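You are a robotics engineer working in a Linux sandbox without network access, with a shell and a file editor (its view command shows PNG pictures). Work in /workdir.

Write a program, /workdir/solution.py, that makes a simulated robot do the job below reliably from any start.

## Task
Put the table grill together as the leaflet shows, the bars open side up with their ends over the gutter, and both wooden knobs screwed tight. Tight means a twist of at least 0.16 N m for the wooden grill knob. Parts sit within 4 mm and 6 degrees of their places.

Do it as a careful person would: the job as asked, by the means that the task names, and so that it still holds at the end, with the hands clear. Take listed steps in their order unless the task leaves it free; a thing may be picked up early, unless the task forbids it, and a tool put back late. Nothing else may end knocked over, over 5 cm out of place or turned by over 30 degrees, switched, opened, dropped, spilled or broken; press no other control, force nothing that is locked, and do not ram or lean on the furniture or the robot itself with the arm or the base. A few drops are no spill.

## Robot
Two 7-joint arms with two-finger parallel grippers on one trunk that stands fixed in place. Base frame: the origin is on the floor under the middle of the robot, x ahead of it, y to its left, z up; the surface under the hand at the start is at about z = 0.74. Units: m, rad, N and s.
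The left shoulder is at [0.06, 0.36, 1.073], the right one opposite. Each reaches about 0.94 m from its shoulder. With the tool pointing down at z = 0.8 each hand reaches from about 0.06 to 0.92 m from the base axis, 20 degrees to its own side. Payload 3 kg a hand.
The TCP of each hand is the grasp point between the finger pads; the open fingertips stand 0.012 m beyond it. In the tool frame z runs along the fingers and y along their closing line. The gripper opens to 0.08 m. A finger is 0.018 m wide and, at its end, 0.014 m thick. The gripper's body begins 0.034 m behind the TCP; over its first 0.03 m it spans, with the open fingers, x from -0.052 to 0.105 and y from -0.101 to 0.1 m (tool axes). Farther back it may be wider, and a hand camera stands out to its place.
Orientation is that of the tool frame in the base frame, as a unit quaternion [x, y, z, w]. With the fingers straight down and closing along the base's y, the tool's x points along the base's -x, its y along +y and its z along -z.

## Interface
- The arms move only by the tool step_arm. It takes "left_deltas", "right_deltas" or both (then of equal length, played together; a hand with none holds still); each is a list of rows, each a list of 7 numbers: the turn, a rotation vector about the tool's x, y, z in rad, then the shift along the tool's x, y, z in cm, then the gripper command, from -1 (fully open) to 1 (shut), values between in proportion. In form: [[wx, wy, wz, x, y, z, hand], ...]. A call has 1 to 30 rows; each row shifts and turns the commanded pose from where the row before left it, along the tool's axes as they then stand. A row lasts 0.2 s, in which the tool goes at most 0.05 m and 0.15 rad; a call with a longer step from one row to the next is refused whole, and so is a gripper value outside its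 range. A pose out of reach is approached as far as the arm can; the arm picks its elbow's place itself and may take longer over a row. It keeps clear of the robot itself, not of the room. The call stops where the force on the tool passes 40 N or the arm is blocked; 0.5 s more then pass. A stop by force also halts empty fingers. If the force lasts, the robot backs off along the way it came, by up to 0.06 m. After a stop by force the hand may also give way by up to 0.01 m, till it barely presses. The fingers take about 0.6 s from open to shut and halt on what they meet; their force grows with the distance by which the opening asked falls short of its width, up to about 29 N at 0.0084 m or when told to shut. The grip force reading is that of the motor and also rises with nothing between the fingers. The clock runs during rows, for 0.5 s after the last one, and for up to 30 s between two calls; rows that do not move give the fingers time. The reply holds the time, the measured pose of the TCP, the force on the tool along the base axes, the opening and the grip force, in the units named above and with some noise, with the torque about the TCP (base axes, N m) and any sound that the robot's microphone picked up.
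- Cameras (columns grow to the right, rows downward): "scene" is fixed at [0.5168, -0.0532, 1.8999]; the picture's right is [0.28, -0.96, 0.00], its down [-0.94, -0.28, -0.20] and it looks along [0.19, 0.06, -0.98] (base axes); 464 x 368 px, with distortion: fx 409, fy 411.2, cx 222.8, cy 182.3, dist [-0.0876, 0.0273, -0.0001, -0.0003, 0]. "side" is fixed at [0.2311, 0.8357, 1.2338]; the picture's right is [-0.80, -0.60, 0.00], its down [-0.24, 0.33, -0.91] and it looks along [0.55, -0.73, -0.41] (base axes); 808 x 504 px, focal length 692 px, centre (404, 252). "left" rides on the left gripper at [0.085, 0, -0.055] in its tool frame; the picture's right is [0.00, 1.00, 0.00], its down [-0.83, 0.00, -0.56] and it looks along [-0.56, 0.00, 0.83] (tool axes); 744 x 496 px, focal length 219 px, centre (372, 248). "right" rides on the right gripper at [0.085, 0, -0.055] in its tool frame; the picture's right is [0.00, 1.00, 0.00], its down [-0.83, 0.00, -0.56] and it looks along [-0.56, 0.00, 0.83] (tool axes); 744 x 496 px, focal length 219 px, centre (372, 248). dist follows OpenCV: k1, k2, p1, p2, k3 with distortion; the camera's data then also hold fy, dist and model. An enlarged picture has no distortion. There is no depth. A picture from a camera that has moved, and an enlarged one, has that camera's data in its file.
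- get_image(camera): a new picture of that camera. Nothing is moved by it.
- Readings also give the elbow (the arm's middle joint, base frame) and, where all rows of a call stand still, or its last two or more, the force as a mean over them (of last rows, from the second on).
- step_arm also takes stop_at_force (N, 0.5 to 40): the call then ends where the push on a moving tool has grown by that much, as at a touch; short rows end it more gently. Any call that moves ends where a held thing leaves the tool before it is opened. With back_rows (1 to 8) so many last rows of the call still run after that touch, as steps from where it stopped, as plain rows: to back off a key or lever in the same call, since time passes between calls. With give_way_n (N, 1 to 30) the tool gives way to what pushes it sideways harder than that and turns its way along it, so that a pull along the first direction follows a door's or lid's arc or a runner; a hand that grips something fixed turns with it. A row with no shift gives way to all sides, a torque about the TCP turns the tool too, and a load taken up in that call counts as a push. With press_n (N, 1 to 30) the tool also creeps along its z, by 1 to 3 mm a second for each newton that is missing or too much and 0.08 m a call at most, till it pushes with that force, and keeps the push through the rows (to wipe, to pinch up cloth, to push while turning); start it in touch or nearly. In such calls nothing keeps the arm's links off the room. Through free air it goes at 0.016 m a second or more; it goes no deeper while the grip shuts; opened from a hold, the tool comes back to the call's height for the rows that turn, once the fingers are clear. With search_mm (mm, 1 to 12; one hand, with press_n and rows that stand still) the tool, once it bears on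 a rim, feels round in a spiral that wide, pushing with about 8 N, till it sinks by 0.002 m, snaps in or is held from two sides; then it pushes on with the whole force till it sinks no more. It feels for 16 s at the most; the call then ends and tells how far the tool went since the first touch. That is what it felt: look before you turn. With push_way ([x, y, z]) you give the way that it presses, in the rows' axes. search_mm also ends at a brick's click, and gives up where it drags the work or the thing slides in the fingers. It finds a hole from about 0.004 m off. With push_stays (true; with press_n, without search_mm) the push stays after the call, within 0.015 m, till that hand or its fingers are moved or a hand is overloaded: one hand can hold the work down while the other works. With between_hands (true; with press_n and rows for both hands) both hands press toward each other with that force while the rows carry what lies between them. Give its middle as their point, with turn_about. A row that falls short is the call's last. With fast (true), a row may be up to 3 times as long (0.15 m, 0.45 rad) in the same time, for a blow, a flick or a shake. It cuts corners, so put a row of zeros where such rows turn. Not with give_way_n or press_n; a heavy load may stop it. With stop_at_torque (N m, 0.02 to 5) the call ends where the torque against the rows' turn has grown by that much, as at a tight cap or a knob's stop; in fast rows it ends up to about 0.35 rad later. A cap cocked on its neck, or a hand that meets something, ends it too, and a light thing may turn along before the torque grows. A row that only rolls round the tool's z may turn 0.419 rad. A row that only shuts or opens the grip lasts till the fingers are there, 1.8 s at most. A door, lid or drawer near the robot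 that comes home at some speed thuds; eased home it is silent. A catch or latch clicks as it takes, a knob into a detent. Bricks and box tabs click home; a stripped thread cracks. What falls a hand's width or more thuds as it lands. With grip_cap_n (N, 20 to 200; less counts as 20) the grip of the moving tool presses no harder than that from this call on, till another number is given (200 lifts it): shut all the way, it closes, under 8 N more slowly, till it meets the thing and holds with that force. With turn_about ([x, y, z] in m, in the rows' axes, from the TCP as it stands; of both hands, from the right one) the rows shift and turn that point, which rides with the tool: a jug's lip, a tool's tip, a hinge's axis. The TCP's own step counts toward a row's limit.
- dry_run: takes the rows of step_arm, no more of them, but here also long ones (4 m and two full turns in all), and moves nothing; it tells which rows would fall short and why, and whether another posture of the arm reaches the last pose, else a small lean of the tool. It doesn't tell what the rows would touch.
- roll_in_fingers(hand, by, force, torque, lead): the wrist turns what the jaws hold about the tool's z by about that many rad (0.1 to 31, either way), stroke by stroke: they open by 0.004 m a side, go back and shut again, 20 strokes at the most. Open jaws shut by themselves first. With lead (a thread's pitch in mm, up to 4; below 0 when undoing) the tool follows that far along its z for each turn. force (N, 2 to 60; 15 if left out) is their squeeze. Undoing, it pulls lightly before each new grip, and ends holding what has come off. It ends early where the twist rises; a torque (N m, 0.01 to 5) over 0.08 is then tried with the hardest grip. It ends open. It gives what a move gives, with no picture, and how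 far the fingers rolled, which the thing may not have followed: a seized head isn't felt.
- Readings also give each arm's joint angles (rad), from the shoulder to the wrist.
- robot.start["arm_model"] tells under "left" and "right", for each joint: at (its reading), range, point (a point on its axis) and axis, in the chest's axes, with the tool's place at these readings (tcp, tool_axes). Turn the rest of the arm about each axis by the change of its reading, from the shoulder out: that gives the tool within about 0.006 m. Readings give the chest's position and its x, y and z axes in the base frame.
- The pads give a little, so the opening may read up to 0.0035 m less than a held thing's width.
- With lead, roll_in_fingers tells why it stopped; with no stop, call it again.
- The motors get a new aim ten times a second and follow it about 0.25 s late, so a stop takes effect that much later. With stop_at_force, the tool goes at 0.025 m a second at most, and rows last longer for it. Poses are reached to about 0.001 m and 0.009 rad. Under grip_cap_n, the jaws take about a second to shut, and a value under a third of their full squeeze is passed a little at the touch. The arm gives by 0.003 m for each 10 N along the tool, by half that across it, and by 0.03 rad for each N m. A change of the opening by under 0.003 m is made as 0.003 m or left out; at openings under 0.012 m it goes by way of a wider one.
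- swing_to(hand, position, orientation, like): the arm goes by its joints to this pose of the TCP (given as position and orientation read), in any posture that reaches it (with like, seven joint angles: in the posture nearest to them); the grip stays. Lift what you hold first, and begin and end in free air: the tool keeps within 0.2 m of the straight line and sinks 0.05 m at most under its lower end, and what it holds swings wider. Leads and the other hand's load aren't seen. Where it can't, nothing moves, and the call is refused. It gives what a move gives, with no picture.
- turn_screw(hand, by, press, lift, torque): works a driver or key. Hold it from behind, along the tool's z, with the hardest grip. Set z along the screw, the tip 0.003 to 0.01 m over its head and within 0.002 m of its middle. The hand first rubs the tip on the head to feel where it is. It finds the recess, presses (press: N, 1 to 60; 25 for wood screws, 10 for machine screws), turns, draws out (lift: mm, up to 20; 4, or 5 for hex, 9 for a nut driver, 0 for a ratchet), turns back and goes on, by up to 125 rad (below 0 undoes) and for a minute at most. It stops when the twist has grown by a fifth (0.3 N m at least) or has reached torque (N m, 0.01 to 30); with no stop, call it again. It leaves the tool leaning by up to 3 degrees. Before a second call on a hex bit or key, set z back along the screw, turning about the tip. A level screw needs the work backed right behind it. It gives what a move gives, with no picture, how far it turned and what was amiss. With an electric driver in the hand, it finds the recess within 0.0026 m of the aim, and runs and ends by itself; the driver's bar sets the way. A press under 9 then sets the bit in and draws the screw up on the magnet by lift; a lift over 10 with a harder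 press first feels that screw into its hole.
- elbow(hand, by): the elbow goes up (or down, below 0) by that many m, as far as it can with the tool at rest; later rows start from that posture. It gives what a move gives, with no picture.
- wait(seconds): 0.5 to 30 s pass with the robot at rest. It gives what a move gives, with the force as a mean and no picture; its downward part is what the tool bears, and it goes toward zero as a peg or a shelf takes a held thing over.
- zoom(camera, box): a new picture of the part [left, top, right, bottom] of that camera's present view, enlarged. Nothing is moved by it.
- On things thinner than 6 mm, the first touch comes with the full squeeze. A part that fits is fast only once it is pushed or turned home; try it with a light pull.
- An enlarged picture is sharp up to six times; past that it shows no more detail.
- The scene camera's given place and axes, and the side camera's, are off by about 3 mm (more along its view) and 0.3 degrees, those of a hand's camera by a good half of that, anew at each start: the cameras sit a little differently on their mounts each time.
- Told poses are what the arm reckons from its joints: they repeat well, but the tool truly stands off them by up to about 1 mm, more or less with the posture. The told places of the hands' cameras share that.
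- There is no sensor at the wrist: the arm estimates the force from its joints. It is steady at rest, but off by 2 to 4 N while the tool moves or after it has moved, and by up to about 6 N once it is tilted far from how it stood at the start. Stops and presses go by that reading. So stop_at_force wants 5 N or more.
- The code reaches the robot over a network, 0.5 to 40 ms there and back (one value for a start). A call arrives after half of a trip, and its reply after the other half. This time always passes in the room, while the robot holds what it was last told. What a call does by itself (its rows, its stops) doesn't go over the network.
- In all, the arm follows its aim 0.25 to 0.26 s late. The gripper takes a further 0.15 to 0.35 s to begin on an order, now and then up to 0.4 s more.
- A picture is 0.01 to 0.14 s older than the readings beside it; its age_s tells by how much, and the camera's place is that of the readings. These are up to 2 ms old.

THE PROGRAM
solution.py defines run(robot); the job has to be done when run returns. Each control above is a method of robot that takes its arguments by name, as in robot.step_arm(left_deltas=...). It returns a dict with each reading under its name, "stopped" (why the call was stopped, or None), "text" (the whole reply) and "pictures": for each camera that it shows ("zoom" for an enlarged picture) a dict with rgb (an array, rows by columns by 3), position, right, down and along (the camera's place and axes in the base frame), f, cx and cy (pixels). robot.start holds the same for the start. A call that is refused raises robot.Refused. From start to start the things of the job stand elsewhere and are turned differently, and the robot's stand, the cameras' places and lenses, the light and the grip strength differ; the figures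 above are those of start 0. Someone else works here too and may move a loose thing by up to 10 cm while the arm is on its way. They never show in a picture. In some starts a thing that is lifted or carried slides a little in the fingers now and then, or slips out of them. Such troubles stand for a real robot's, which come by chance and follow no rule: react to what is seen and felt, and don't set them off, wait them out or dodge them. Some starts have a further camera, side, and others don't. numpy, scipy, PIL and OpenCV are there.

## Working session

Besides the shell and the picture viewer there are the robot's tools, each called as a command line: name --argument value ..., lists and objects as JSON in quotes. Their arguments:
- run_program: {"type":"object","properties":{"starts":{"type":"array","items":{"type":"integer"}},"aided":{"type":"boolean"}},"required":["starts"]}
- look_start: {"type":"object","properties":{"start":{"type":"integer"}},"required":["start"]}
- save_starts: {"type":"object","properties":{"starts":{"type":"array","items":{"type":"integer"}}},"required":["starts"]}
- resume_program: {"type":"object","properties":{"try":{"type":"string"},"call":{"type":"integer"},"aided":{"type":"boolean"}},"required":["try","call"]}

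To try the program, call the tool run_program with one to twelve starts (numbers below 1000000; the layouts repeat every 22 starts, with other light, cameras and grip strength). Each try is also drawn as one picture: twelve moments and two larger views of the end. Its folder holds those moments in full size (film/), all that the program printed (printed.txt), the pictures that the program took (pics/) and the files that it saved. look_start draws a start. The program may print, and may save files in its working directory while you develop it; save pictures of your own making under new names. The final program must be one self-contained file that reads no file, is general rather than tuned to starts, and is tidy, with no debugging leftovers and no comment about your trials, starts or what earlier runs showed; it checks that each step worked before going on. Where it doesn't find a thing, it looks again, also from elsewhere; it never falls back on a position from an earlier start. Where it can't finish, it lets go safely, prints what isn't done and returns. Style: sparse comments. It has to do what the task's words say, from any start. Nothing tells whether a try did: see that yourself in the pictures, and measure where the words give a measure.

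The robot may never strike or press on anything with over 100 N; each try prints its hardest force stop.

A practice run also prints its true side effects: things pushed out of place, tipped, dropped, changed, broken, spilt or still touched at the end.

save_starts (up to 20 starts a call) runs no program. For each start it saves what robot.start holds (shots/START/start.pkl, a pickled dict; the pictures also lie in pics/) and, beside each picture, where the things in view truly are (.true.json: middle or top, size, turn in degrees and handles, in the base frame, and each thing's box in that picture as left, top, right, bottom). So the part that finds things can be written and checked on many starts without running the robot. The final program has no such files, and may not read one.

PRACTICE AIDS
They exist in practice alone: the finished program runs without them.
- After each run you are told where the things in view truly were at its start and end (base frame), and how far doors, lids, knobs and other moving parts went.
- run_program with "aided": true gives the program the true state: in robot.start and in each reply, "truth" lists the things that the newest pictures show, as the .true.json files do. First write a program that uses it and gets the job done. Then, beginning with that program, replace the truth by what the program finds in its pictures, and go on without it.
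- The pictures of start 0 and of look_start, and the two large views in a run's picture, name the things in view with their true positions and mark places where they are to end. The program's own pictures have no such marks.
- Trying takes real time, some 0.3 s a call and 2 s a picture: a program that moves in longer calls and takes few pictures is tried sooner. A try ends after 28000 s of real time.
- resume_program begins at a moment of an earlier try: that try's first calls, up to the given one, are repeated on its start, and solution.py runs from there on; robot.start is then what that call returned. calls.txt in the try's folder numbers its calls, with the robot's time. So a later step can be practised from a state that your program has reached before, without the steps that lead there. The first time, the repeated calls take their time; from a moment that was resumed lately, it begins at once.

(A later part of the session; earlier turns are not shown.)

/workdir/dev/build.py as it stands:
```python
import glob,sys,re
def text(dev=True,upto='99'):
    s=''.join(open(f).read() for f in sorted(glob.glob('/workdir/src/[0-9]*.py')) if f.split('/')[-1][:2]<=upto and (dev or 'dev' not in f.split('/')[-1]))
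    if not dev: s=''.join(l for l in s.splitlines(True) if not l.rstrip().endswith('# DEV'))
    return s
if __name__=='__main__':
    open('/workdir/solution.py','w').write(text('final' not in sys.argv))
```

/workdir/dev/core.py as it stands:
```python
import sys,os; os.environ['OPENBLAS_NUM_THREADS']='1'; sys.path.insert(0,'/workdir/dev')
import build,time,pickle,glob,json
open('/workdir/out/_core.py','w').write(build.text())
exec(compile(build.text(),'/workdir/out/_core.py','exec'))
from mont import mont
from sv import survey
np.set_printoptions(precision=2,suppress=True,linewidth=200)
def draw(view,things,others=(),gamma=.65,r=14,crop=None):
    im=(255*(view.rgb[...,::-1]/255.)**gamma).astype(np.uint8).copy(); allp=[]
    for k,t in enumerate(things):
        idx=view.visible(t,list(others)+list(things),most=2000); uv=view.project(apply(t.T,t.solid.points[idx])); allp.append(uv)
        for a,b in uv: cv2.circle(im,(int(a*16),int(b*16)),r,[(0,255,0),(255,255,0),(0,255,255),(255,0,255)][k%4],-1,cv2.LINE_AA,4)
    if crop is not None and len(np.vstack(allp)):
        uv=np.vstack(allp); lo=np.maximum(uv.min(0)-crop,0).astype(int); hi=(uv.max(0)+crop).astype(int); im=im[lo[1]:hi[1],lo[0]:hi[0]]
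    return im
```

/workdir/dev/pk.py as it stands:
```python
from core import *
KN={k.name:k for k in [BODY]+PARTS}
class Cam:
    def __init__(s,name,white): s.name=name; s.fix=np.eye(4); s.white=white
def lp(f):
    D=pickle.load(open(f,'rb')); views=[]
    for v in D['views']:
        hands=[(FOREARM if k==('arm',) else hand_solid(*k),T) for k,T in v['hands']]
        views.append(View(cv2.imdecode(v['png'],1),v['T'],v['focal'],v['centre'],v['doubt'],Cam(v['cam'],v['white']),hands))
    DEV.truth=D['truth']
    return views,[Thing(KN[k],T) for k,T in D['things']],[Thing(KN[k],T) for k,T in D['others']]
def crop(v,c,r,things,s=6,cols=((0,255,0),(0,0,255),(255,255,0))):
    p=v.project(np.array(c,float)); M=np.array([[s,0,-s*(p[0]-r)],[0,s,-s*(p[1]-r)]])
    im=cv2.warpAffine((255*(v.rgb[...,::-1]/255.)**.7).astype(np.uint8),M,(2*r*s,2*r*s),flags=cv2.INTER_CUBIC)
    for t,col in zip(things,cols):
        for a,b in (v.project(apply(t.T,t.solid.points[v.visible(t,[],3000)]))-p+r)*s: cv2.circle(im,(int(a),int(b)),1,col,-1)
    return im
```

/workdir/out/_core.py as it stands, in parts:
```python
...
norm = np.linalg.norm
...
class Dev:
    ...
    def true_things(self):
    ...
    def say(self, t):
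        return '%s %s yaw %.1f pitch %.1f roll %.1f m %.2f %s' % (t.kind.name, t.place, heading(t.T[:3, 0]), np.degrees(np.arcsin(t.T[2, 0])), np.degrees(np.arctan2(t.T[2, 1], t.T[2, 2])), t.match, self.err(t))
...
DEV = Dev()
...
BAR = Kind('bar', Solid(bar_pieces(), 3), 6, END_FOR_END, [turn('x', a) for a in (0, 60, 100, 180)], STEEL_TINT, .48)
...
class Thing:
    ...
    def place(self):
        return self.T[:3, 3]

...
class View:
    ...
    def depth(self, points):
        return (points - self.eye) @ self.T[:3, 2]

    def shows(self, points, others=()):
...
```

```bash
cd /workdir; grep -n "TROUBLE\|== fill\|parts (" runs/035_start139/log.txt | cut -c1-160 | tail -32; echo; grep -n "TROUBLE\|== fill\|parts (" runs/035_start132/log.txt | cut -c1-160 | tail -34; ls runs/035_start139/*survey.jpg runs/035_start132/*survey.jpg
```

```text
52:[115 162s] !!!!!!!! TROUBLE DROP brick at [ 687.1 -164.9  853.6]
62:[151 187s]   parts (3 2 1 6 2)
63:[151 187s] == fill brick [-31.5   0.   32.5]
71:[164 258s] !!!!!!!! TROUBLE stopped in row 5 (right hand): the held thing left the tool; the commanded pose is now the measured one
81:[200 284s]   parts (3 2 1 6 2)
82:[200 284s] == fill brick [-31.5   0.   32.5]
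97:[228 356s] == fill brick [31.5  0.  32.5]
98:[228 356s] !!!!!!!! TROUBLE no brick is in sight
114:[273 381s]   parts (3 2 1 6 2)
115:[273 381s] == fill brick [31.5  0.  32.5]
116:[273 381s] !!!!!!!! TROUBLE no brick is in sight
130:[314 486s]   parts (3 2 1 6 2)
131:[314 486s] == fill brick [31.5  0.  32.5]
132:[314 486s] !!!!!!!! TROUBLE no brick is in sight
151:[365 566s]   parts (3 2 1 6 2)
152:[365 566s] == fill brick [31.5  0.  32.5]
153:[365 566s] !!!!!!!! TROUBLE no brick is in sight
172:[416 680s]   parts (3 2 1 6 2)
173:[416 680s] == fill brick [31.5  0.  32.5]
174:[416 680s] !!!!!!!! TROUBLE no brick is in sight
192:[465 810s]   parts (3 2 1 6 2)
193:[465 810s] == fill brick [31.5  0.  32.5]
194:[465 810s] !!!!!!!! TROUBLE no brick is in sight
210:[510 910s]   parts (3 2 1 6 2)
211:[510 910s] == fill brick [31.5  0.  32.5]
212:[510 910s] !!!!!!!! TROUBLE no brick is in sight
232:[563 1001s]   parts (3 2 1 6 2)
233:[563 1001s] == fill brick [31.5  0.  32.5]
234:[563 1001s] !!!!!!!! TROUBLE no brick is in sight
247:[602 1102s]   parts (3 2 1 6 2)
248:[602 1102s] == fill brick [31.5  0.  32.5]
249:[602 1102s] !!!!!!!! TROUBLE no brick is in sight

510:[958 1553s] == fill bar [-21.   -6.4  87.4]
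527:[990 1727s] == fill bar [-63.   -6.4  87.4]
537:[1009 1758s] !!!!!!!! TROUBLE the bar is not in the fingers as it should be
556:[1055 1801s]   parts (4 2 1 5 2)
557:[1055 1801s] == fill bar [-63.   -6.4  87.4]
566:[1071 1927s] !!!!!!!! TROUBLE the bar is not in the fingers as it should be
587:[1121 1967s]   parts (4 2 1 5 2)
588:[1121 1967s] == fill bar [-63.   -6.4  87.4]
663:[1228 2204s] == fill bar [-105.    -6.4   87.4]
664:[1228 2204s] !!!!!!!! TROUBLE no bar is in sight
683:[1272 2230s]   parts (4 2 1 5 2)
684:[1272 2230s] == fill bar [-105.    -6.4   87.4]
685:[1272 2230s] !!!!!!!! TROUBLE no bar is in sight
702:[1312 2369s]   parts (4 2 1 5 2)
703:[1312 2369s] == fill bar [-105.    -6.4   87.4]
704:[1312 2369s] !!!!!!!! TROUBLE no bar is in sight
722:[1354 2478s]   parts (4 2 1 5 2)
723:[1354 2478s] == fill bar [-105.    -6.4   87.4]
724:[1354 2478s] !!!!!!!! TROUBLE no bar is in sight
742:[1396 2604s]   parts (4 2 1 5 2)
743:[1396 2604s] == fill bar [-105.    -6.4   87.4]
744:[1396 2604s] !!!!!!!! TROUBLE no bar is in sight
762:[1438 2728s]   parts (4 2 1 5 2)
763:[1438 2728s] == fill bar [-105.    -6.4   87.4]
764:[1438 2728s] !!!!!!!! TROUBLE no bar is in sight
781:[1478 2844s]   parts (4 2 1 5 2)
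782:[1478 2844s] == fill bar [-105.    -6.4   87.4]
783:[1478 2844s] !!!!!!!! TROUBLE no bar is in sight
801:[1520 2947s]   parts (4 2 1 5 2)
802:[1520 2947s] == fill bar [-105.    -6.4   87.4]
803:[1520 2947s] !!!!!!!! TROUBLE no bar is in sight
822:[1564 3065s]   parts (4 2 1 5 2)
823:[1564 3065s] == fill bar [-105.    -6.4   87.4]
824:[1564 3065s] !!!!!!!! TROUBLE no bar is in sight
runs/035_start132/d028_survey.jpg
runs/035_start132/d068_survey.jpg
runs/035_start132/d1055_survey.jpg
runs/035_start132/d1121_survey.jpg
runs/035_start132/d1272_survey.jpg
runs/035_start132/d1312_survey.jpg
runs/035_start132/d1354_survey.jpg
runs/035_start132/d1396_survey.jpg
runs/035_start132/d1438_survey.jpg
runs/035_start132/d1478_survey.jpg
runs/035_start132/d1520_survey.jpg
runs/035_start132/d1564_survey.jpg
runs/035_start132/d210_survey.jpg
runs/035_start132/d422_survey.jpg
runs/035_start132/d509_survey.jpg
runs/035_start132/d614_survey.jpg
runs/035_start132/d770_survey.jpg
runs/035_start132/d823_survey.jpg
runs/035_start132/d958_survey.jpg
runs/035_start139/d029_survey.jpg
runs/035_start139/d151_survey.jpg
runs/035_start139/d200_survey.jpg
runs/035_start139/d273_survey.jpg
runs/035_start139/d314_survey.jpg
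runs/035_start139/d365_survey.jpg
runs/035_start139/d416_survey.jpg
runs/035_start139/d465_survey.jpg
runs/035_start139/d510_survey.jpg
runs/035_start139/d563_survey.jpg
runs/035_start139/d602_survey.jpg
```

```bash
cd /workdir/dev; cat > t.py <<'E'
from pk import *
ims=[]
for f,c in (('035_start139/d273',(708,-162,796)),('035_start132/d1272',None)):
    V,T,O=lp('../runs/%s_survey.pkl'%f)
    tr=DEV.true_things()
    if c is None:
        c=[t for t in tr if t.kind is BAR and t.place[2]<820][0].place
    print(c,[t for t in DEV.truth if norm(np.array(t['centre'])*1000-c)<5], DEV.say(T[0]))
    row=[cv2.resize(crop(v,c,int(130*v.focal/v.depth(np.array(c,float))),[],s=2),(400,400)) for v in V if v.shows(np.array([c],float))[0]]
    row=(row+[np.zeros((400,400,3),np.uint8)]*4)[:4]
    ims.append(np.hstack(row))
cv2.imwrite('m.png',np.vstack(ims))
E
python3 t.py; sed -n 98,116p ../runs/035_start139/log.txt | cut -c1-230
```

```text
(708, -162, 796) [{'name': 'fire brick', 'centre': [0.708, -0.162, 0.796], 'size': [0.045, 0.11, 0.025], 'yaw': -95.0, 'tilt': 44, 'foot_top_z': [0.747, 0.845]}] body [662.63  10.09 740.44] yaw 89.9 pitch -0.0 roll 0.0 m 0.00 err[0.13 0.09 0.44] 0
[636.  81. 792.] [{'name': 'grill bar', 'centre': [0.636, 0.081, 0.792], 'size': [0.024, 0.196, 0.017], 'yaw': 138.0, 'tilt': 37, 'foot_top_z': [0.778, 0.806]}] body [642.2   30.82 739.83] yaw -90.2 pitch 0.1 roll 0.1 m 0.00 err[ 0.7  -0.18 -0.17] 0
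[228 356s] !!!!!!!! TROUBLE no brick is in sight
[233 365s]    swung right (0.62 0.13) [ -42.8  -51.5   19.5  170.9   52.1   61.7 -101.4]
[244 370s]    swung left (0.65 0.05) [ 2.  34.4 -0.7 74.4  0.7 83.2  1.2]
[248 375s]    swung right (0.86 0.13) [ 3.4 34.6 -0.1 74.2  0.8 83.2  3.2]
[257 381s] survey body [662.6  10.1 740.4] yaw 89.9 pitch -0.0 roll 0.0 m 0.41 err[0.1 0.1 0.4] 0
[257 381s]   review brick [662.  -85.6 772.9] yaw -0.1 pitch 0.1 roll -0.9 m 0.67 err[-1.  -0.6  0.9] 0 (1.36 0.89) 0.68
[257 381s]   review brick [661.8 103.4 772.6] yaw 0.3 pitch 0.1 roll 0.1 m 0.66 err[-0.2 -0.6  0.6] 0 (1.54 0.40) 0.69
[257 381s]   review brick [662.1 -20.9 772.6] yaw -0.2 pitch 0.2 roll -0.5 m 0.71 err[-0.9  0.1  0.6] 0 (0.77 0.49) 0.72
[259 381s]   weighed bar [834.5 338.5 767.9] yaw 178.5 pitch -0.6 roll 1.0 m 0.39 err[ 0.5 -0.5  1.9] 1 0.54 -> bar [834.5 339.2 765.9] yaw 178.8 pitch -0.1 roll -0.0 m 0.31 err[ 0.5  0.2 -0.1] 0 0.45
[261 381s]   weighed bar [837.5 453.8 764. ] yaw 178.7 pitch 0.2 roll 0.9 m 0.38 err[ 0.5  0.8 -2. ] 0 0.53 -> bar [837.6 453.9 763.4] yaw -1.3 pitch 0.0 roll -0.1 m 0.47 err[ 0.6  0.9 -2.6] 0 0.62
[263 381s]   weighed brick [ 698.9 -165.2  761.2] yaw 174.7 pitch 4.9 roll 5.9 m 0.33 err[ -9.1  -3.2 -34.8] 5 0.48 -> brick [ 698.9 -165.5  761.3] yaw 174.1 pitch 6.3 roll 5.5 m 0.31 err[ -9.1  -3.5 -34.7] 6 0.46
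[265 381s]   weighed brick [ 870.4 -386.8  853.7] yaw 0.7 pitch 1.3 roll 2.9 m 0.03 err[ 162.4 -224.8   57.7] 6 0.03 -> brick [ 870.8 -386.8  853.3] yaw 0.4 pitch 1.7 roll 2.7 m 0.03 err[ 162.8 -224.8   57.3] 6 0.03
[267 381s]   weighed brick [ 688.3 -164.7  854.7] yaw -0.5 pitch 0.6 roll -2.5 m 0.05 err[-19.7  -2.7  58.7] 5 0.15 -> brick [ 689.2 -164.5  855.4] yaw 0.5 pitch 1.7 roll -3.2 m 0.07 err[-18.8  -2.5  59.4] 6 0.15
[269 381s]   weighed brick [ 729.3 -405.8  756.7] yaw -0.2 pitch -0.8 roll 0.4 m 0.09 err[  21.3 -243.8  -39.3] 5 0.09 -> brick [ 729.5 -406.2  755.5] yaw -0.4 pitch -1.1 roll 0.5 m 0.05 err[  21.5 -244.2  -40.5] 5 0.05
[271 381s]   weighed bar [833.5 338.6 777.5] yaw -1.2 pitch 0.3 roll -179.0 m 0.32 err[-0.5 -0.4 11.5] 0 0.47 -> bar [834.5 339.5 764.8] yaw 178.8 pitch 0.0 roll -1.4 m 0.48 err[ 0.5  0.5 -1.2] 0 0.63
[273 381s]   weighed brick [662.4  93.  808.3] yaw 0.2 pitch -0.2 roll 90.3 m 0.35 err[  0.4 -11.   36.3] 0 0.45 -> brick [662.2  93.  808. ] yaw 0.3 pitch -0.1 roll 89.7 m 0.28 err[  0.2 -11.   36. ] 0 0.38
[273 381s]   parts (3 2 1 6 2)
[273 381s] == fill brick [31.5  0.  32.5]
[273 381s] !!!!!!!! TROUBLE no brick is in sight
```

View /workdir/dev/m.png

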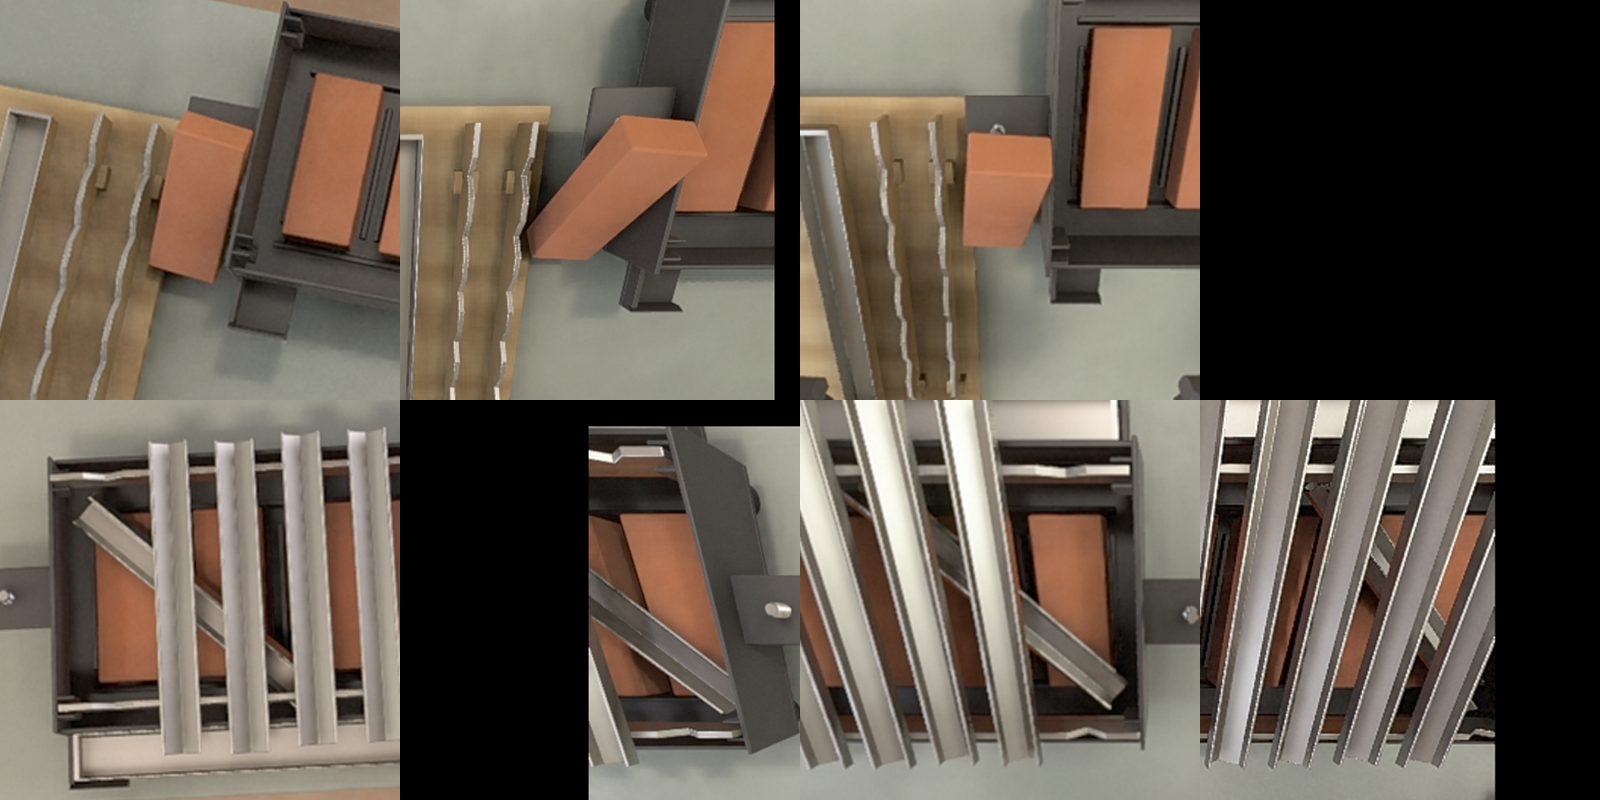

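```bash
cd /workdir/dev; cp -r ../src ../out/src_036; python3 build.py final; python3 -m py_compile ../solution.py && grep -c "DEV\|truth" ../solution.py; wc ../solution.py; awk 'length>125' ../solution.py | wc -l
```

```text
0
  2125  13251 106349 ../solution.py
0
```

run_program --starts '[154,155,156,157,158,159,160,161,162,163,164]'

```text
start 154: the program ran to its end; ended at 1110 s after 596 calls; force stops 0; side effects: none; picture: runs/036_start154/film.png
truly, at the start (base frame, m): table grill body middle [0.674, 0.047, 0.781], turned -96.0 degrees; grill bar middle [0.816, 0.494, 0.766], turned -90.0 degrees; grill bar middle [0.816, 0.456, 0.766], turned -90.0 degrees; grill bar middle [0.815, 0.418, 0.766], turned -90.0 degrees; grill bar middle [0.815, 0.38, 0.766], turned -90.0 degrees; grill bar middle [0.815, 0.342, 0.766], turned -90.0 degrees; grill bar middle [0.815, 0.304, 0.766], turned -90.0 degrees; notched bearer middle [0.751, -0.21, 0.766], turned 0.0 degrees; notched bearer middle [0.751, -0.247, 0.766], turned 0.0 degrees; grease gutter middle [0.75, -0.295, 0.762], turned 0.0 degrees; fire brick middle [0.678, -0.348, 0.763], turned -90.0 degrees; fire brick middle [0.678, -0.412, 0.763], turned -90.0 degrees; fire brick middle [0.822, -0.349, 0.763], turned -90.0 degrees; fire brick middle [0.822, -0.413, 0.763], turned -90.0 degrees; wooden grill knob middle [0.637, 0.431, 0.767], turned 129.0 degrees; wooden grill knob middle [0.637, 0.344, 0.767], turned -73.0 degrees
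truly, at the end (base frame, m): table grill body middle [0.623, 0.031, 0.781], turned -90.0 degrees; grill bar middle [0.633, 0.094, 0.828], turned -90.0 degrees; grill bar middle [0.633, 0.136, 0.828], turned -90.0 degrees; grill bar middle [0.635, 0.052, 0.828], turned 90.0 degrees; grill bar middle [0.634, 0.01, 0.828], turned 90.0 degrees; grill bar middle [0.635, -0.032, 0.828], turned 90.0 degrees; grill bar middle [0.633, -0.074, 0.828], turned -90.0 degrees; notched bearer middle [0.569, 0.031, 0.811], turned 90.0 degrees; notched bearer middle [0.712, 0.03, 0.817], turned 90.0 degrees; grease gutter middle [0.537, 0.031, 0.797], turned 90.0 degrees; fire brick middle [0.64, -0.062, 0.772], turned -90.0 degrees; fire brick middle [0.641, 0.001, 0.772], turned -90.0 degrees; fire brick middle [0.641, 0.125, 0.772], turned -90.0 degrees; fire brick middle [0.64, 0.063, 0.772], turned -90.0 degrees; wooden grill knob middle [0.641, -0.142, 0.828], turned 142.0 degrees; wooden grill knob middle [0.641, 0.204, 0.828], turned 105.0 degrees

start 155: the program ran to its end; ended at 1114 s after 576 calls; force stops 0; side effects: none; picture: runs/036_start155/film.png
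truly, at the start (base frame, m): table grill body middle [0.746, 0.074, 0.781], turned -159.0 degrees; grill bar middle [0.852, 0.492, 0.766], turned -89.0 degrees; grill bar middle [0.853, 0.454, 0.766], turned -89.0 degrees; grill bar middle [0.854, 0.416, 0.766], turned -89.0 degrees; grill bar middle [0.855, 0.378, 0.766], turned -89.0 degrees; grill bar middle [0.856, 0.34, 0.766], turned -89.0 degrees; grill bar middle [0.856, 0.302, 0.766], turned -89.0 degrees; notched bearer middle [0.8, -0.205, 0.766], turned 0.0 degrees; notched bearer middle [0.8, -0.242, 0.766], turned 0.0 degrees; grease gutter middle [0.8, -0.29, 0.762], turned 0.0 degrees; fire brick middle [0.728, -0.344, 0.763], turned -90.0 degrees; fire brick middle [0.728, -0.408, 0.763], turned -90.0 degrees; fire brick middle [0.872, -0.344, 0.763], turned -90.0 degrees; fire brick middle [0.872, -0.408, 0.763], turned -90.0 degrees; wooden grill knob middle [0.66, 0.456, 0.767], turned 132.0 degrees; wooden grill knob middle [0.702, 0.344, 0.777], turned -179.0 degrees
truly, at the end (base frame, m): table grill body middle [0.653, 0.018, 0.781], turned -90.0 degrees; grill bar middle [0.663, 0.123, 0.828], turned -90.0 degrees; grill bar middle [0.666, 0.081, 0.828], turned 90.0 degrees; grill bar middle [0.665, 0.039, 0.828], turned 90.0 degrees; grill bar middle [0.666, -0.003, 0.828], turned 90.0 degrees; grill bar middle [0.664, -0.045, 0.828], turned 90.0 degrees; grill bar middle [0.663, -0.087, 0.828], turned -90.0 degrees; notched bearer middle [0.742, 0.018, 0.817], turned 90.0 degrees; notched bearer middle [0.598, 0.018, 0.811], turned 90.0 degrees; grease gutter middle [0.567, 0.018, 0.797], turned 89.0 degrees; fire brick middle [0.669, -0.078, 0.772], turned -91.0 degrees; fire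 brick middle [0.669, -0.015, 0.772], turned -90.0 degrees; fire brick middle [0.67, 0.114, 0.772], turned -90.0 degrees; fire brick middle [0.67, 0.049, 0.772], turned -91.0 degrees; wooden grill knob middle [0.671, 0.191, 0.828], turned 77.0 degrees; wooden grill knob middle [0.669, -0.155, 0.828], turned 137.0 degrees

start 156: the program ran to its end; ended at 1488 s after 718 calls; force stops 0; side effects: none; picture: runs/036_start156/film.png
truly, at the start (base frame, m): table grill body middle [0.675, 0.076, 0.781], turned -90.0 degrees; grill bar middle [0.813, 0.535, 0.766], turned -89.0 degrees; grill bar middle [0.581, 0.536, 0.748], turned -178.0 degrees; grill bar middle [0.814, 0.459, 0.766], turned -89.0 degrees; grill bar middle [0.815, 0.421, 0.766], turned -89.0 degrees; grill bar middle [0.815, 0.383, 0.766], turned -89.0 degrees; grill bar middle [0.816, 0.345, 0.766], turned -89.0 degrees; notched bearer middle [0.75, -0.155, 0.766], turned 0.0 degrees; notched bearer middle [0.75, -0.192, 0.766], turned 0.0 degrees; grease gutter middle [0.75, -0.24, 0.762], turned 0.0 degrees; fire brick middle [0.678, -0.294, 0.763], turned -90.0 degrees; fire brick middle [0.678, -0.358, 0.763], turned -90.0 degrees; fire brick middle [0.822, -0.294, 0.763], turned -90.0 degrees; fire brick middle [0.822, -0.358, 0.763], turned -90.0 degrees; wooden grill knob middle [0.652, 0.52, 0.767], turned -26.0 degrees; wooden grill knob middle [0.648, 0.333, 0.767], turned 150.0 degrees
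truly, at the end (base frame, m): table grill body middle [0.614, 0.07, 0.781], turned -90.0 degrees; grill bar middle [0.624, 0.133, 0.828], turned -90.0 degrees; grill bar middle [0.624, 0.175, 0.828], turned -90.0 degrees; grill bar middle [0.624, 0.007, 0.828], turned -90.0 degrees; grill bar middle [0.623, 0.049, 0.828], turned -90.0 degrees; grill bar middle [0.624, 0.091, 0.828], turned -90.0 degrees; grill bar middle [0.624, -0.035, 0.828], turned -90.0 degrees; notched bearer middle [0.703, 0.071, 0.817], turned 90.0 degrees; notched bearer middle [0.559, 0.07, 0.811], turned 90.0 degrees; grease gutter middle [0.529, 0.07, 0.797], turned 90.0 degrees; fire brick middle [0.63, -0.026, 0.772], turned -90.0 degrees; fire brick middle [0.63, 0.038, 0.772], turned -90.0 degrees; fire brick middle [0.631, 0.166, 0.772], turned -90.0 degrees; fire brick middle [0.631, 0.101, 0.772], turned -90.0 degrees; wooden grill knob middle [0.631, 0.243, 0.828], turned 106.0 degrees; wooden grill knob middle [0.631, -0.103, 0.828], turned -164.0 degrees
Setback: no bar is in sight
Setback: no bar is in sight

start 157: the program ran to its end; ended at 977 s after 662 calls; force stops 0; side effects: none; picture: runs/036_start157/film.png
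truly, at the start (base frame, m): table grill body middle [0.719, -0.137, 0.781], turned -3.0 degrees; grill bar middle [0.805, 0.389, 0.766], turned -86.0 degrees; grill bar middle [0.808, 0.351, 0.766], turned -86.0 degrees; grill bar middle [0.811, 0.313, 0.766], turned -86.0 degrees; grill bar middle [0.814, 0.275, 0.766], turned -86.0 degrees; grill bar middle [0.817, 0.237, 0.766], turned -86.0 degrees; grill bar middle [0.819, 0.199, 0.766], turned -86.0 degrees; notched bearer middle [0.75, -0.305, 0.766], turned 0.0 degrees; notched bearer middle [0.75, -0.342, 0.766], turned 0.0 degrees; grease gutter middle [0.75, -0.39, 0.762], turned 0.0 degrees; fire brick middle [0.678, -0.444, 0.763], turned -90.0 degrees; fire brick middle [0.678, -0.508, 0.763], turned -90.0 degrees; fire brick middle [0.822, -0.444, 0.763], turned -90.0 degrees; fire brick middle [0.822, -0.508, 0.763], turned -90.0 degrees; wooden grill knob middle [0.623, 0.32, 0.767], turned 49.0 degrees; wooden grill knob middle [0.625, 0.24, 0.767], turned -61.0 degrees
truly, at the end (base frame, m): table grill body middle [0.633, -0.03, 0.781], turned -90.0 degrees; grill bar middle [0.805, 0.389, 0.766], turned -86.0 degrees; grill bar middle [0.808, 0.351, 0.766], turned -86.0 degrees; grill bar middle [0.811, 0.313, 0.766], turned -86.0 degrees; grill bar middle [0.814, 0.275, 0.766], turned -86.0 degrees; grill bar middle [0.817, 0.237, 0.766], turned -86.0 degrees; grill bar middle [0.819, 0.199, 0.766], turned -86.0 degrees; notched bearer middle [0.75, -0.305, 0.766], turned 0.0 degrees; notched bearer middle [0.75, -0.342, 0.766], turned 0.0 degrees; grease gutter middle [0.75, -0.397, 0.762], turned -1.0 degrees; fire brick middle [0.651, -0.123, 0.772], turned -90.0 degrees; fire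 brick middle [0.649, 0.063, 0.772], turned -90.0 degrees; fire brick middle [0.796, -0.369, 0.776], turned -91.0 degrees; fire brick middle [0.649, -0.061, 0.772], turned -89.0 degrees; wooden grill knob middle [0.654, 0.325, 0.767], turned 64.0 degrees; wooden grill knob middle [0.652, 0.243, 0.767], turned 123.0 degrees
Setback: stopped in row 11 (right hand): the held thing left the tool; the commanded pose is now the measured one
Setback: no brick is in sight
Setback: no brick can be taken
Setback: no brick is in sight
Setback: no brick is in sight
Setback: the brick is not where it was
Setback: no brick can be taken
Setback: no brick is in sight
Setback: no brick is in sight
Setback: no brick is in sight
Not done: 1 x brick, 2 x bearer, 1 x gutter, 6 x bar, 2 x knob

start 158: the program ran to its end; ended at 1146 s after 634 calls; force stops 0; side effects: none; picture: runs/036_start158/film.png
truly, at the start (base frame, m): table grill body middle [0.703, -0.124, 0.781], turned -90.0 degrees; grill bar middle [0.585, 0.327, 0.748], turned 170.0 degrees; grill bar middle [0.799, 0.294, 0.766], turned -89.0 degrees; grill bar middle [0.799, 0.256, 0.766], turned -89.0 degrees; grill bar middle [0.8, 0.218, 0.766], turned -89.0 degrees; grill bar middle [0.8, 0.18, 0.766], turned -89.0 degrees; grill bar middle [0.801, 0.142, 0.766], turned -89.0 degrees; notched bearer middle [0.75, -0.355, 0.766], turned 0.0 degrees; notched bearer middle [0.75, -0.392, 0.766], turned 0.0 degrees; grease gutter middle [0.75, -0.44, 0.762], turned 0.0 degrees; fire brick middle [0.678, -0.494, 0.763], turned -90.0 degrees; fire brick middle [0.678, -0.558, 0.763], turned -90.0 degrees; fire brick middle [0.822, -0.494, 0.763], turned -90.0 degrees; fire brick middle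 [0.822, -0.558, 0.763], turned -90.0 degrees; wooden grill knob middle [0.828, 0.345, 0.767], turned 79.0 degrees; wooden grill knob middle [0.659, 0.196, 0.767], turned -90.0 degrees
truly, at the end (base frame, m): table grill body middle [0.614, -0.071, 0.781], turned -90.0 degrees; grill bar middle [0.626, 0.033, 0.828], turned 90.0 degrees; grill bar middle [0.626, -0.093, 0.828], turned -90.0 degrees; grill bar middle [0.625, -0.051, 0.828], turned -90.0 degrees; grill bar middle [0.626, -0.009, 0.828], turned -90.0 degrees; grill bar middle [0.628, -0.135, 0.828], turned 90.0 degrees; grill bar middle [0.626, -0.177, 0.828], turned -90.0 degrees; notched bearer middle [0.703, -0.072, 0.817], turned 90.0 degrees; notched bearer middle [0.559, -0.072, 0.811], turned 90.0 degrees; grease gutter middle [0.529, -0.071, 0.797], turned 90.0 degrees; fire brick middle [0.631, -0.165, 0.772], turned -90.0 degrees; fire brick middle [0.631, -0.104, 0.772], turned -90.0 degrees; fire brick middle [0.631, 0.025, 0.772], turned -90.0 degrees; fire brick middle [0.63, -0.039, 0.772], turned -90.0 degrees; wooden grill knob middle [0.631, 0.102, 0.828], turned 119.0 degrees; wooden grill knob middle [0.631, -0.244, 0.828], turned 140.0 degrees
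Setback: the brick is not where it was
Setback: stopped in row 5 (right hand): the held thing left the tool; the commanded pose is now the measured one

start 159: the program ran to its end; ended at 1145 s after 597 calls; force stops 0; side effects: none; picture: runs/036_start159/film.png
truly, at the start (base frame, m): table grill body middle [0.701, -0.061, 0.781], turned -82.0 degrees; grill bar middle [0.795, 0.38, 0.766], turned -90.0 degrees; grill bar middle [0.795, 0.342, 0.766], turned -90.0 degrees; grill bar middle [0.795, 0.304, 0.766], turned -90.0 degrees; grill bar middle [0.795, 0.266, 0.766], turned -90.0 degrees; grill bar middle [0.795, 0.228, 0.766], turned -90.0 degrees; grill bar middle [0.795, 0.19, 0.766], turned -90.0 degrees; notched bearer middle [0.75, -0.305, 0.766], turned 0.0 degrees; notched bearer middle [0.75, -0.342, 0.766], turned 0.0 degrees; grease gutter middle [0.75, -0.39, 0.762], turned 0.0 degrees; fire brick middle [0.678, -0.444, 0.763], turned -90.0 degrees; fire brick middle [0.678, -0.508, 0.763], turned -90.0 degrees; fire brick middle [0.822, -0.444, 0.763], turned -90.0 degrees; fire brick middle [0.822, -0.508, 0.763], turned -90.0 degrees; wooden grill knob middle [0.566, 0.329, 0.756], turned 3.0 degrees; wooden grill knob middle [0.647, 0.203, 0.767], turned -40.0 degrees
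truly, at the end (base frame, m): table grill body middle [0.625, -0.051, 0.781], turned -90.0 degrees; grill bar middle [0.637, 0.054, 0.828], turned -90.0 degrees; grill bar middle [0.635, 0.012, 0.828], turned 90.0 degrees; grill bar middle [0.635, -0.03, 0.828], turned 90.0 degrees; grill bar middle [0.635, -0.072, 0.828], turned 90.0 degrees; grill bar middle [0.636, -0.114, 0.828], turned 90.0 degrees; grill bar middle [0.636, -0.156, 0.828], turned -90.0 degrees; notched bearer middle [0.714, -0.051, 0.817], turned 90.0 degrees; notched bearer middle [0.57, -0.051, 0.811], turned 90.0 degrees; grease gutter middle [0.54, -0.05, 0.797], turned 90.0 degrees; fire brick middle [0.642, -0.145, 0.772], turned -90.0 degrees; fire brick middle [0.641, -0.084, 0.772], turned -90.0 degrees; fire brick middle [0.641, 0.045, 0.772], turned -89.0 degrees; fire brick middle [0.642, -0.02, 0.772], turned -90.0 degrees; wooden grill knob middle [0.642, 0.122, 0.828], turned 123.0 degrees; wooden grill knob middle [0.643, -0.224, 0.828], turned -135.0 degrees
Setback: the knob is not where it was

start 160: the program ran to its end; ended at 1074 s after 563 calls; force stops 0; side effects: none; picture: runs/036_start160/film.png
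truly, at the start (base frame, m): table grill body middle [0.721, 0.084, 0.781], turned -91.0 degrees; grill bar middle [0.769, 0.534, 0.766], turned -90.0 degrees; grill bar middle [0.769, 0.496, 0.766], turned -90.0 degrees; grill bar middle [0.769, 0.458, 0.766], turned -90.0 degrees; grill bar middle [0.769, 0.42, 0.766], turned -90.0 degrees; grill bar middle [0.769, 0.382, 0.766], turned -90.0 degrees; grill bar middle [0.769, 0.344, 0.766], turned -90.0 degrees; notched bearer middle [0.75, -0.155, 0.766], turned 0.0 degrees; notched bearer middle [0.75, -0.192, 0.766], turned 0.0 degrees; grease gutter middle [0.75, -0.24, 0.762], turned 0.0 degrees; fire brick middle [0.678, -0.294, 0.763], turned -90.0 degrees; fire brick middle [0.678, -0.358, 0.763], turned -90.0 degrees; fire brick middle [0.822, -0.294, 0.763], turned -90.0 degrees; fire brick middle [0.822, -0.358, 0.763], turned -90.0 degrees; wooden grill knob middle [0.624, 0.546, 0.767], turned -115.0 degrees; wooden grill knob middle [0.614, 0.347, 0.767], turned -36.0 degrees
truly, at the end (base frame, m): table grill body middle [0.616, 0.07, 0.781], turned -90.0 degrees; grill bar middle [0.628, 0.132, 0.828], turned -90.0 degrees; grill bar middle [0.628, 0.174, 0.828], turned -90.0 degrees; grill bar middle [0.627, 0.09, 0.828], turned 90.0 degrees; grill bar middle [0.626, 0.048, 0.828], turned 90.0 degrees; grill bar middle [0.626, 0.006, 0.828], turned 90.0 degrees; grill bar middle [0.626, -0.036, 0.828], turned -90.0 degrees; notched bearer middle [0.705, 0.07, 0.817], turned 90.0 degrees; notched bearer middle [0.561, 0.069, 0.811], turned 90.0 degrees; grease gutter middle [0.53, 0.069, 0.797], turned 90.0 degrees; fire brick middle [0.633, -0.025, 0.772], turned -90.0 degrees; fire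 brick middle [0.632, 0.037, 0.772], turned -90.0 degrees; fire brick middle [0.633, 0.165, 0.772], turned -90.0 degrees; fire brick middle [0.632, 0.101, 0.772], turned -90.0 degrees; wooden grill knob middle [0.633, -0.103, 0.828], turned -166.0 degrees; wooden grill knob middle [0.633, 0.243, 0.828], turned 50.0 degrees

start 161: the program ran to its end; ended at 1094 s after 596 calls; force stops 0; side effects: none; picture: runs/036_start161/film.png
truly, at the start (base frame, m): table grill body middle [0.803, 0.035, 0.781], turned 88.0 degrees; grill bar middle [0.837, 0.491, 0.766], turned -91.0 degrees; grill bar middle [0.837, 0.453, 0.766], turned -91.0 degrees; grill bar middle [0.836, 0.415, 0.766], turned -91.0 degrees; grill bar middle [0.835, 0.377, 0.766], turned -91.0 degrees; grill bar middle [0.834, 0.339, 0.766], turned -91.0 degrees; grill bar middle [0.834, 0.301, 0.766], turned -91.0 degrees; notched bearer middle [0.8, -0.205, 0.766], turned 0.0 degrees; notched bearer middle [0.8, -0.242, 0.766], turned 0.0 degrees; grease gutter middle [0.8, -0.29, 0.762], turned 0.0 degrees; fire brick middle [0.728, -0.344, 0.763], turned -90.0 degrees; fire brick middle [0.728, -0.408, 0.763], turned -90.0 degrees; fire brick middle [0.872, -0.344, 0.763], turned -90.0 degrees; fire brick middle [0.872, -0.408, 0.763], turned -90.0 degrees; wooden grill knob middle [0.626, 0.263, 0.756], turned -109.0 degrees; wooden grill knob middle [0.657, 0.339, 0.767], turned -123.0 degrees
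truly, at the end (base frame, m): table grill body middle [0.679, 0.011, 0.781], turned 89.0 degrees; grill bar middle [0.668, 0.073, 0.828], turned -91.0 degrees; grill bar middle [0.669, 0.115, 0.828], turned -91.0 degrees; grill bar middle [0.669, 0.031, 0.828], turned 89.0 degrees; grill bar middle [0.667, -0.01, 0.828], turned 89.0 degrees; grill bar middle [0.667, -0.053, 0.828], turned 89.0 degrees; grill bar middle [0.667, -0.095, 0.828], turned -91.0 degrees; notched bearer middle [0.733, 0.01, 0.811], turned 89.0 degrees; notched bearer middle [0.589, 0.011, 0.817], turned 89.0 degrees; grease gutter middle [0.765, 0.01, 0.797], turned 89.0 degrees; fire brick middle [0.66, -0.083, 0.772], turned -91.0 degrees; fire brick middle [0.661, -0.021, 0.772], turned -91.0 degrees; fire brick middle [0.662, 0.107, 0.772], turned -90.0 degrees; fire brick middle [0.661, 0.042, 0.772], turned -91.0 degrees; wooden grill knob middle [0.663, 0.185, 0.828], turned -81.0 degrees; wooden grill knob middle [0.66, -0.161, 0.828], turned 161.0 degrees
Setback: the gutter is not where it was

start 162: the program ran to its end; ended at 1103 s after 606 calls; force stops 0; side effects: none; picture: runs/036_start162/film.png
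truly, at the start (base frame, m): table grill body middle [0.691, -0.061, 0.781], turned -86.0 degrees; grill bar middle [0.775, 0.38, 0.766], turned -89.0 degrees; grill bar middle [0.776, 0.342, 0.766], turned -89.0 degrees; grill bar middle [0.776, 0.304, 0.766], turned -89.0 degrees; grill bar middle [0.776, 0.266, 0.766], turned -89.0 degrees; grill bar middle [0.777, 0.228, 0.766], turned -89.0 degrees; grill bar middle [0.777, 0.19, 0.766], turned -89.0 degrees; notched bearer middle [0.75, -0.305, 0.766], turned 0.0 degrees; notched bearer middle [0.75, -0.342, 0.766], turned 0.0 degrees; grease gutter middle [0.75, -0.39, 0.762], turned 0.0 degrees; fire brick middle [0.678, -0.444, 0.763], turned -90.0 degrees; fire brick middle [0.678, -0.508, 0.763], turned -90.0 degrees; fire brick middle [0.822, -0.444, 0.763], turned -90.0 degrees; fire brick middle [0.822, -0.508, 0.763], turned -90.0 degrees; wooden grill knob middle [0.624, 0.313, 0.767], turned 1.0 degrees; wooden grill knob middle [0.624, 0.234, 0.777], turned -179.0 degrees
truly, at the end (base frame, m): table grill body middle [0.625, -0.051, 0.781], turned -90.0 degrees; grill bar middle [0.636, 0.053, 0.828], turned -90.0 degrees; grill bar middle [0.636, 0.011, 0.828], turned 90.0 degrees; grill bar middle [0.637, -0.031, 0.828], turned 90.0 degrees; grill bar middle [0.637, -0.073, 0.828], turned 90.0 degrees; grill bar middle [0.636, -0.115, 0.828], turned 90.0 degrees; grill bar middle [0.636, -0.157, 0.828], turned -90.0 degrees; notched bearer middle [0.57, -0.052, 0.811], turned 90.0 degrees; notched bearer middle [0.713, -0.052, 0.817], turned 90.0 degrees; grease gutter middle [0.538, -0.052, 0.797], turned 90.0 degrees; fire brick middle [0.641, 0.045, 0.772], turned -90.0 degrees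; fire brick middle [0.642, -0.084, 0.772], turned -90.0 degrees; fire brick middle [0.643, -0.147, 0.772], turned -90.0 degrees; fire brick middle [0.641, -0.019, 0.772], turned -90.0 degrees; wooden grill knob middle [0.642, -0.224, 0.828], turned 57.0 degrees; wooden grill knob middle [0.642, 0.122, 0.828], turned -180.0 degrees
Setback: stopped in row 5 (right hand): the held thing left the tool; the commanded pose is now the measured one

start 163: the program ran to its end; ended at 1468 s after 846 calls; force stops 0; side effects: none; picture: runs/036_start163/film.png
truly, at the start (base frame, m): table grill body middle [0.727, 0.004, 0.781], turned 178.0 degrees; grill bar middle [0.805, 0.436, 0.766], turned -86.0 degrees; grill bar middle [0.808, 0.398, 0.766], turned -86.0 degrees; grill bar middle [0.811, 0.36, 0.766], turned -86.0 degrees; grill bar middle [0.813, 0.322, 0.766], turned -86.0 degrees; grill bar middle [0.816, 0.284, 0.766], turned -86.0 degrees; grill bar middle [0.819, 0.246, 0.766], turned -86.0 degrees; notched bearer middle [0.75, -0.255, 0.766], turned 0.0 degrees; notched bearer middle [0.75, -0.292, 0.766], turned 0.0 degrees; grease gutter middle [0.75, -0.34, 0.762], turned 0.0 degrees; fire brick middle [0.678, -0.394, 0.763], turned -90.0 degrees; fire brick middle [0.678, -0.458, 0.763], turned -90.0 degrees; fire brick middle [0.822, -0.394, 0.763], turned -90.0 degrees; fire brick middle [0.822, -0.458, 0.763], turned -90.0 degrees; wooden grill knob middle [0.59, 0.358, 0.756], turned 61.0 degrees; wooden grill knob middle [0.625, 0.287, 0.767], turned -179.0 degrees
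truly, at the end (base frame, m): table grill body middle [0.643, -0.01, 0.781], turned -91.0 degrees; grill bar middle [0.655, 0.052, 0.828], turned -91.0 degrees; grill bar middle [0.655, 0.094, 0.828], turned -91.0 degrees; grill bar middle [0.655, 0.01, 0.828], turned 89.0 degrees; grill bar middle [0.653, -0.032, 0.828], turned 89.0 degrees; grill bar middle [0.653, -0.074, 0.828], turned 89.0 degrees; grill bar middle [0.651, -0.116, 0.828], turned -91.0 degrees; notched bearer middle [0.588, -0.009, 0.811], turned 89.0 degrees; notched bearer middle [0.733, -0.013, 0.817], turned 89.0 degrees; grease gutter middle [0.557, -0.009, 0.797], turned 88.0 degrees; fire brick middle [0.661, 0.022, 0.772], turned -91.0 degrees; fire brick middle [0.66, -0.043, 0.772], turned -91.0 degrees; fire brick middle [0.658, -0.106, 0.772], turned -91.0 degrees; fire brick middle [0.662, 0.086, 0.772], turned -91.0 degrees; wooden grill knob middle [0.665, 0.163, 0.828], turned 58.0 degrees; wooden grill knob middle [0.656, -0.183, 0.828], turned -168.0 degrees
Setback: stopped in row 6 (right hand): the held thing left the tool; the commanded pose is now the measured one
Setback: the fingers did not get round the brick
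Setback: the fingers did not get round the knob
Setback: stopped in row 5 (left hand): the held thing left the tool; the commanded pose is now the measured one

start 164: the program ran to its end; ended at 1151 s after 586 calls; force stops 0; side effects: none; picture: runs/036_start164/film.png
truly, at the start (base frame, m): table grill body middle [0.767, -0.014, 0.781], turned 97.0 degrees; grill bar middle [0.851, 0.443, 0.766], turned -91.0 degrees; grill bar middle [0.85, 0.405, 0.766], turned -91.0 degrees; grill bar middle [0.85, 0.367, 0.766], turned -91.0 degrees; grill bar middle [0.849, 0.329, 0.766], turned -91.0 degrees; grill bar middle [0.849, 0.291, 0.766], turned -91.0 degrees; grill bar middle [0.848, 0.253, 0.766], turned -91.0 degrees; notched bearer middle [0.8, -0.255, 0.766], turned 0.0 degrees; notched bearer middle [0.8, -0.292, 0.766], turned 0.0 degrees; grease gutter middle [0.8, -0.34, 0.762], turned 0.0 degrees; fire brick middle [0.728, -0.394, 0.763], turned -90.0 degrees; fire brick middle [0.728, -0.458, 0.763], turned -90.0 degrees; fire brick middle [0.872, -0.394, 0.763], turned -90.0 degrees; fire brick middle [0.872, -0.458, 0.763], turned -90.0 degrees; wooden grill knob middle [0.687, 0.439, 0.767], turned -90.0 degrees; wooden grill knob middle [0.67, 0.247, 0.767], turned -155.0 degrees
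truly, at the end (base frame, m): table grill body middle [0.69, -0.029, 0.781], turned 90.0 degrees; grill bar middle [0.678, 0.033, 0.828], turned -90.0 degrees; grill bar middle [0.678, 0.075, 0.828], turned -90.0 degrees; grill bar middle [0.679, -0.009, 0.828], turned 90.0 degrees; grill bar middle [0.679, -0.051, 0.828], turned 90.0 degrees; grill bar middle [0.679, -0.093, 0.828], turned 90.0 degrees; grill bar middle [0.68, -0.135, 0.828], turned -90.0 degrees; notched bearer middle [0.744, -0.03, 0.811], turned 90.0 degrees; notched bearer middle [0.6, -0.03, 0.817], turned 90.0 degrees; grease gutter middle [0.777, -0.028, 0.797], turned 90.0 degrees; fire brick middle [0.673, -0.125, 0.772], turned -90.0 degrees; fire brick middle [0.671, -0.062, 0.772], turned -90.0 degrees; fire brick middle [0.671, 0.066, 0.772], turned -89.0 degrees; fire brick middle [0.672, 0.001, 0.772], turned -89.0 degrees; wooden grill knob middle [0.671, 0.143, 0.828], turned 137.0 degrees; wooden grill knob middle [0.674, -0.203, 0.828], turned -178.0 degrees
```

```bash
cd /workdir/runs/036_start157; ls; ls pics | tail -12; ls film; tail -30 calls.txt | cut -c1-150; grep -n "left the tool" calls.txt | cut -c1-200
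```

```text
calls.txt
film
film.png
pics
printed.txt
solution.py
697_zoom.json
697_zoom.png
698_zoom.json
698_zoom.png
699_zoom.json
699_zoom.png
700_zoom.json
700_zoom.png
701_zoom.json
701_zoom.png
702_zoom.json
702_zoom.png
00_0s.png
01_24s.png
02_80s.png
03_114s.png
04_154s.png
05_201s.png
06_290s.png
07_361s.png
08_468s.png
09_593s.png
10_847s.png
11_977s.png
633 922.4 s dry_run
634 924.9 s step_arm
635 924.9 s zoom
636 925.0 s dry_run
637 927.5 s step_arm
638 927.5 s zoom
639 943.9 s zoom
640 943.9 s zoom
641 944.0 s zoom
642 944.1 s zoom
643 944.3 s zoom
644 944.4 s zoom
645 944.4 s zoom
646 944.5 s zoom
647 948.3 s zoom
648 948.3 s zoom
649 958.6 s zoom
650 958.7 s zoom
651 958.8 s zoom
652 958.8 s zoom
653 963.1 s zoom
654 963.2 s zoom
655 964.8 s step_arm
656 966.3 s step_arm
657 967.8 s step_arm
658 968.5 s step_arm
659 971.9 s swing_to
660 972.8 s step_arm
661 976.3 s swing_to
662 977.2 s step_arm
```

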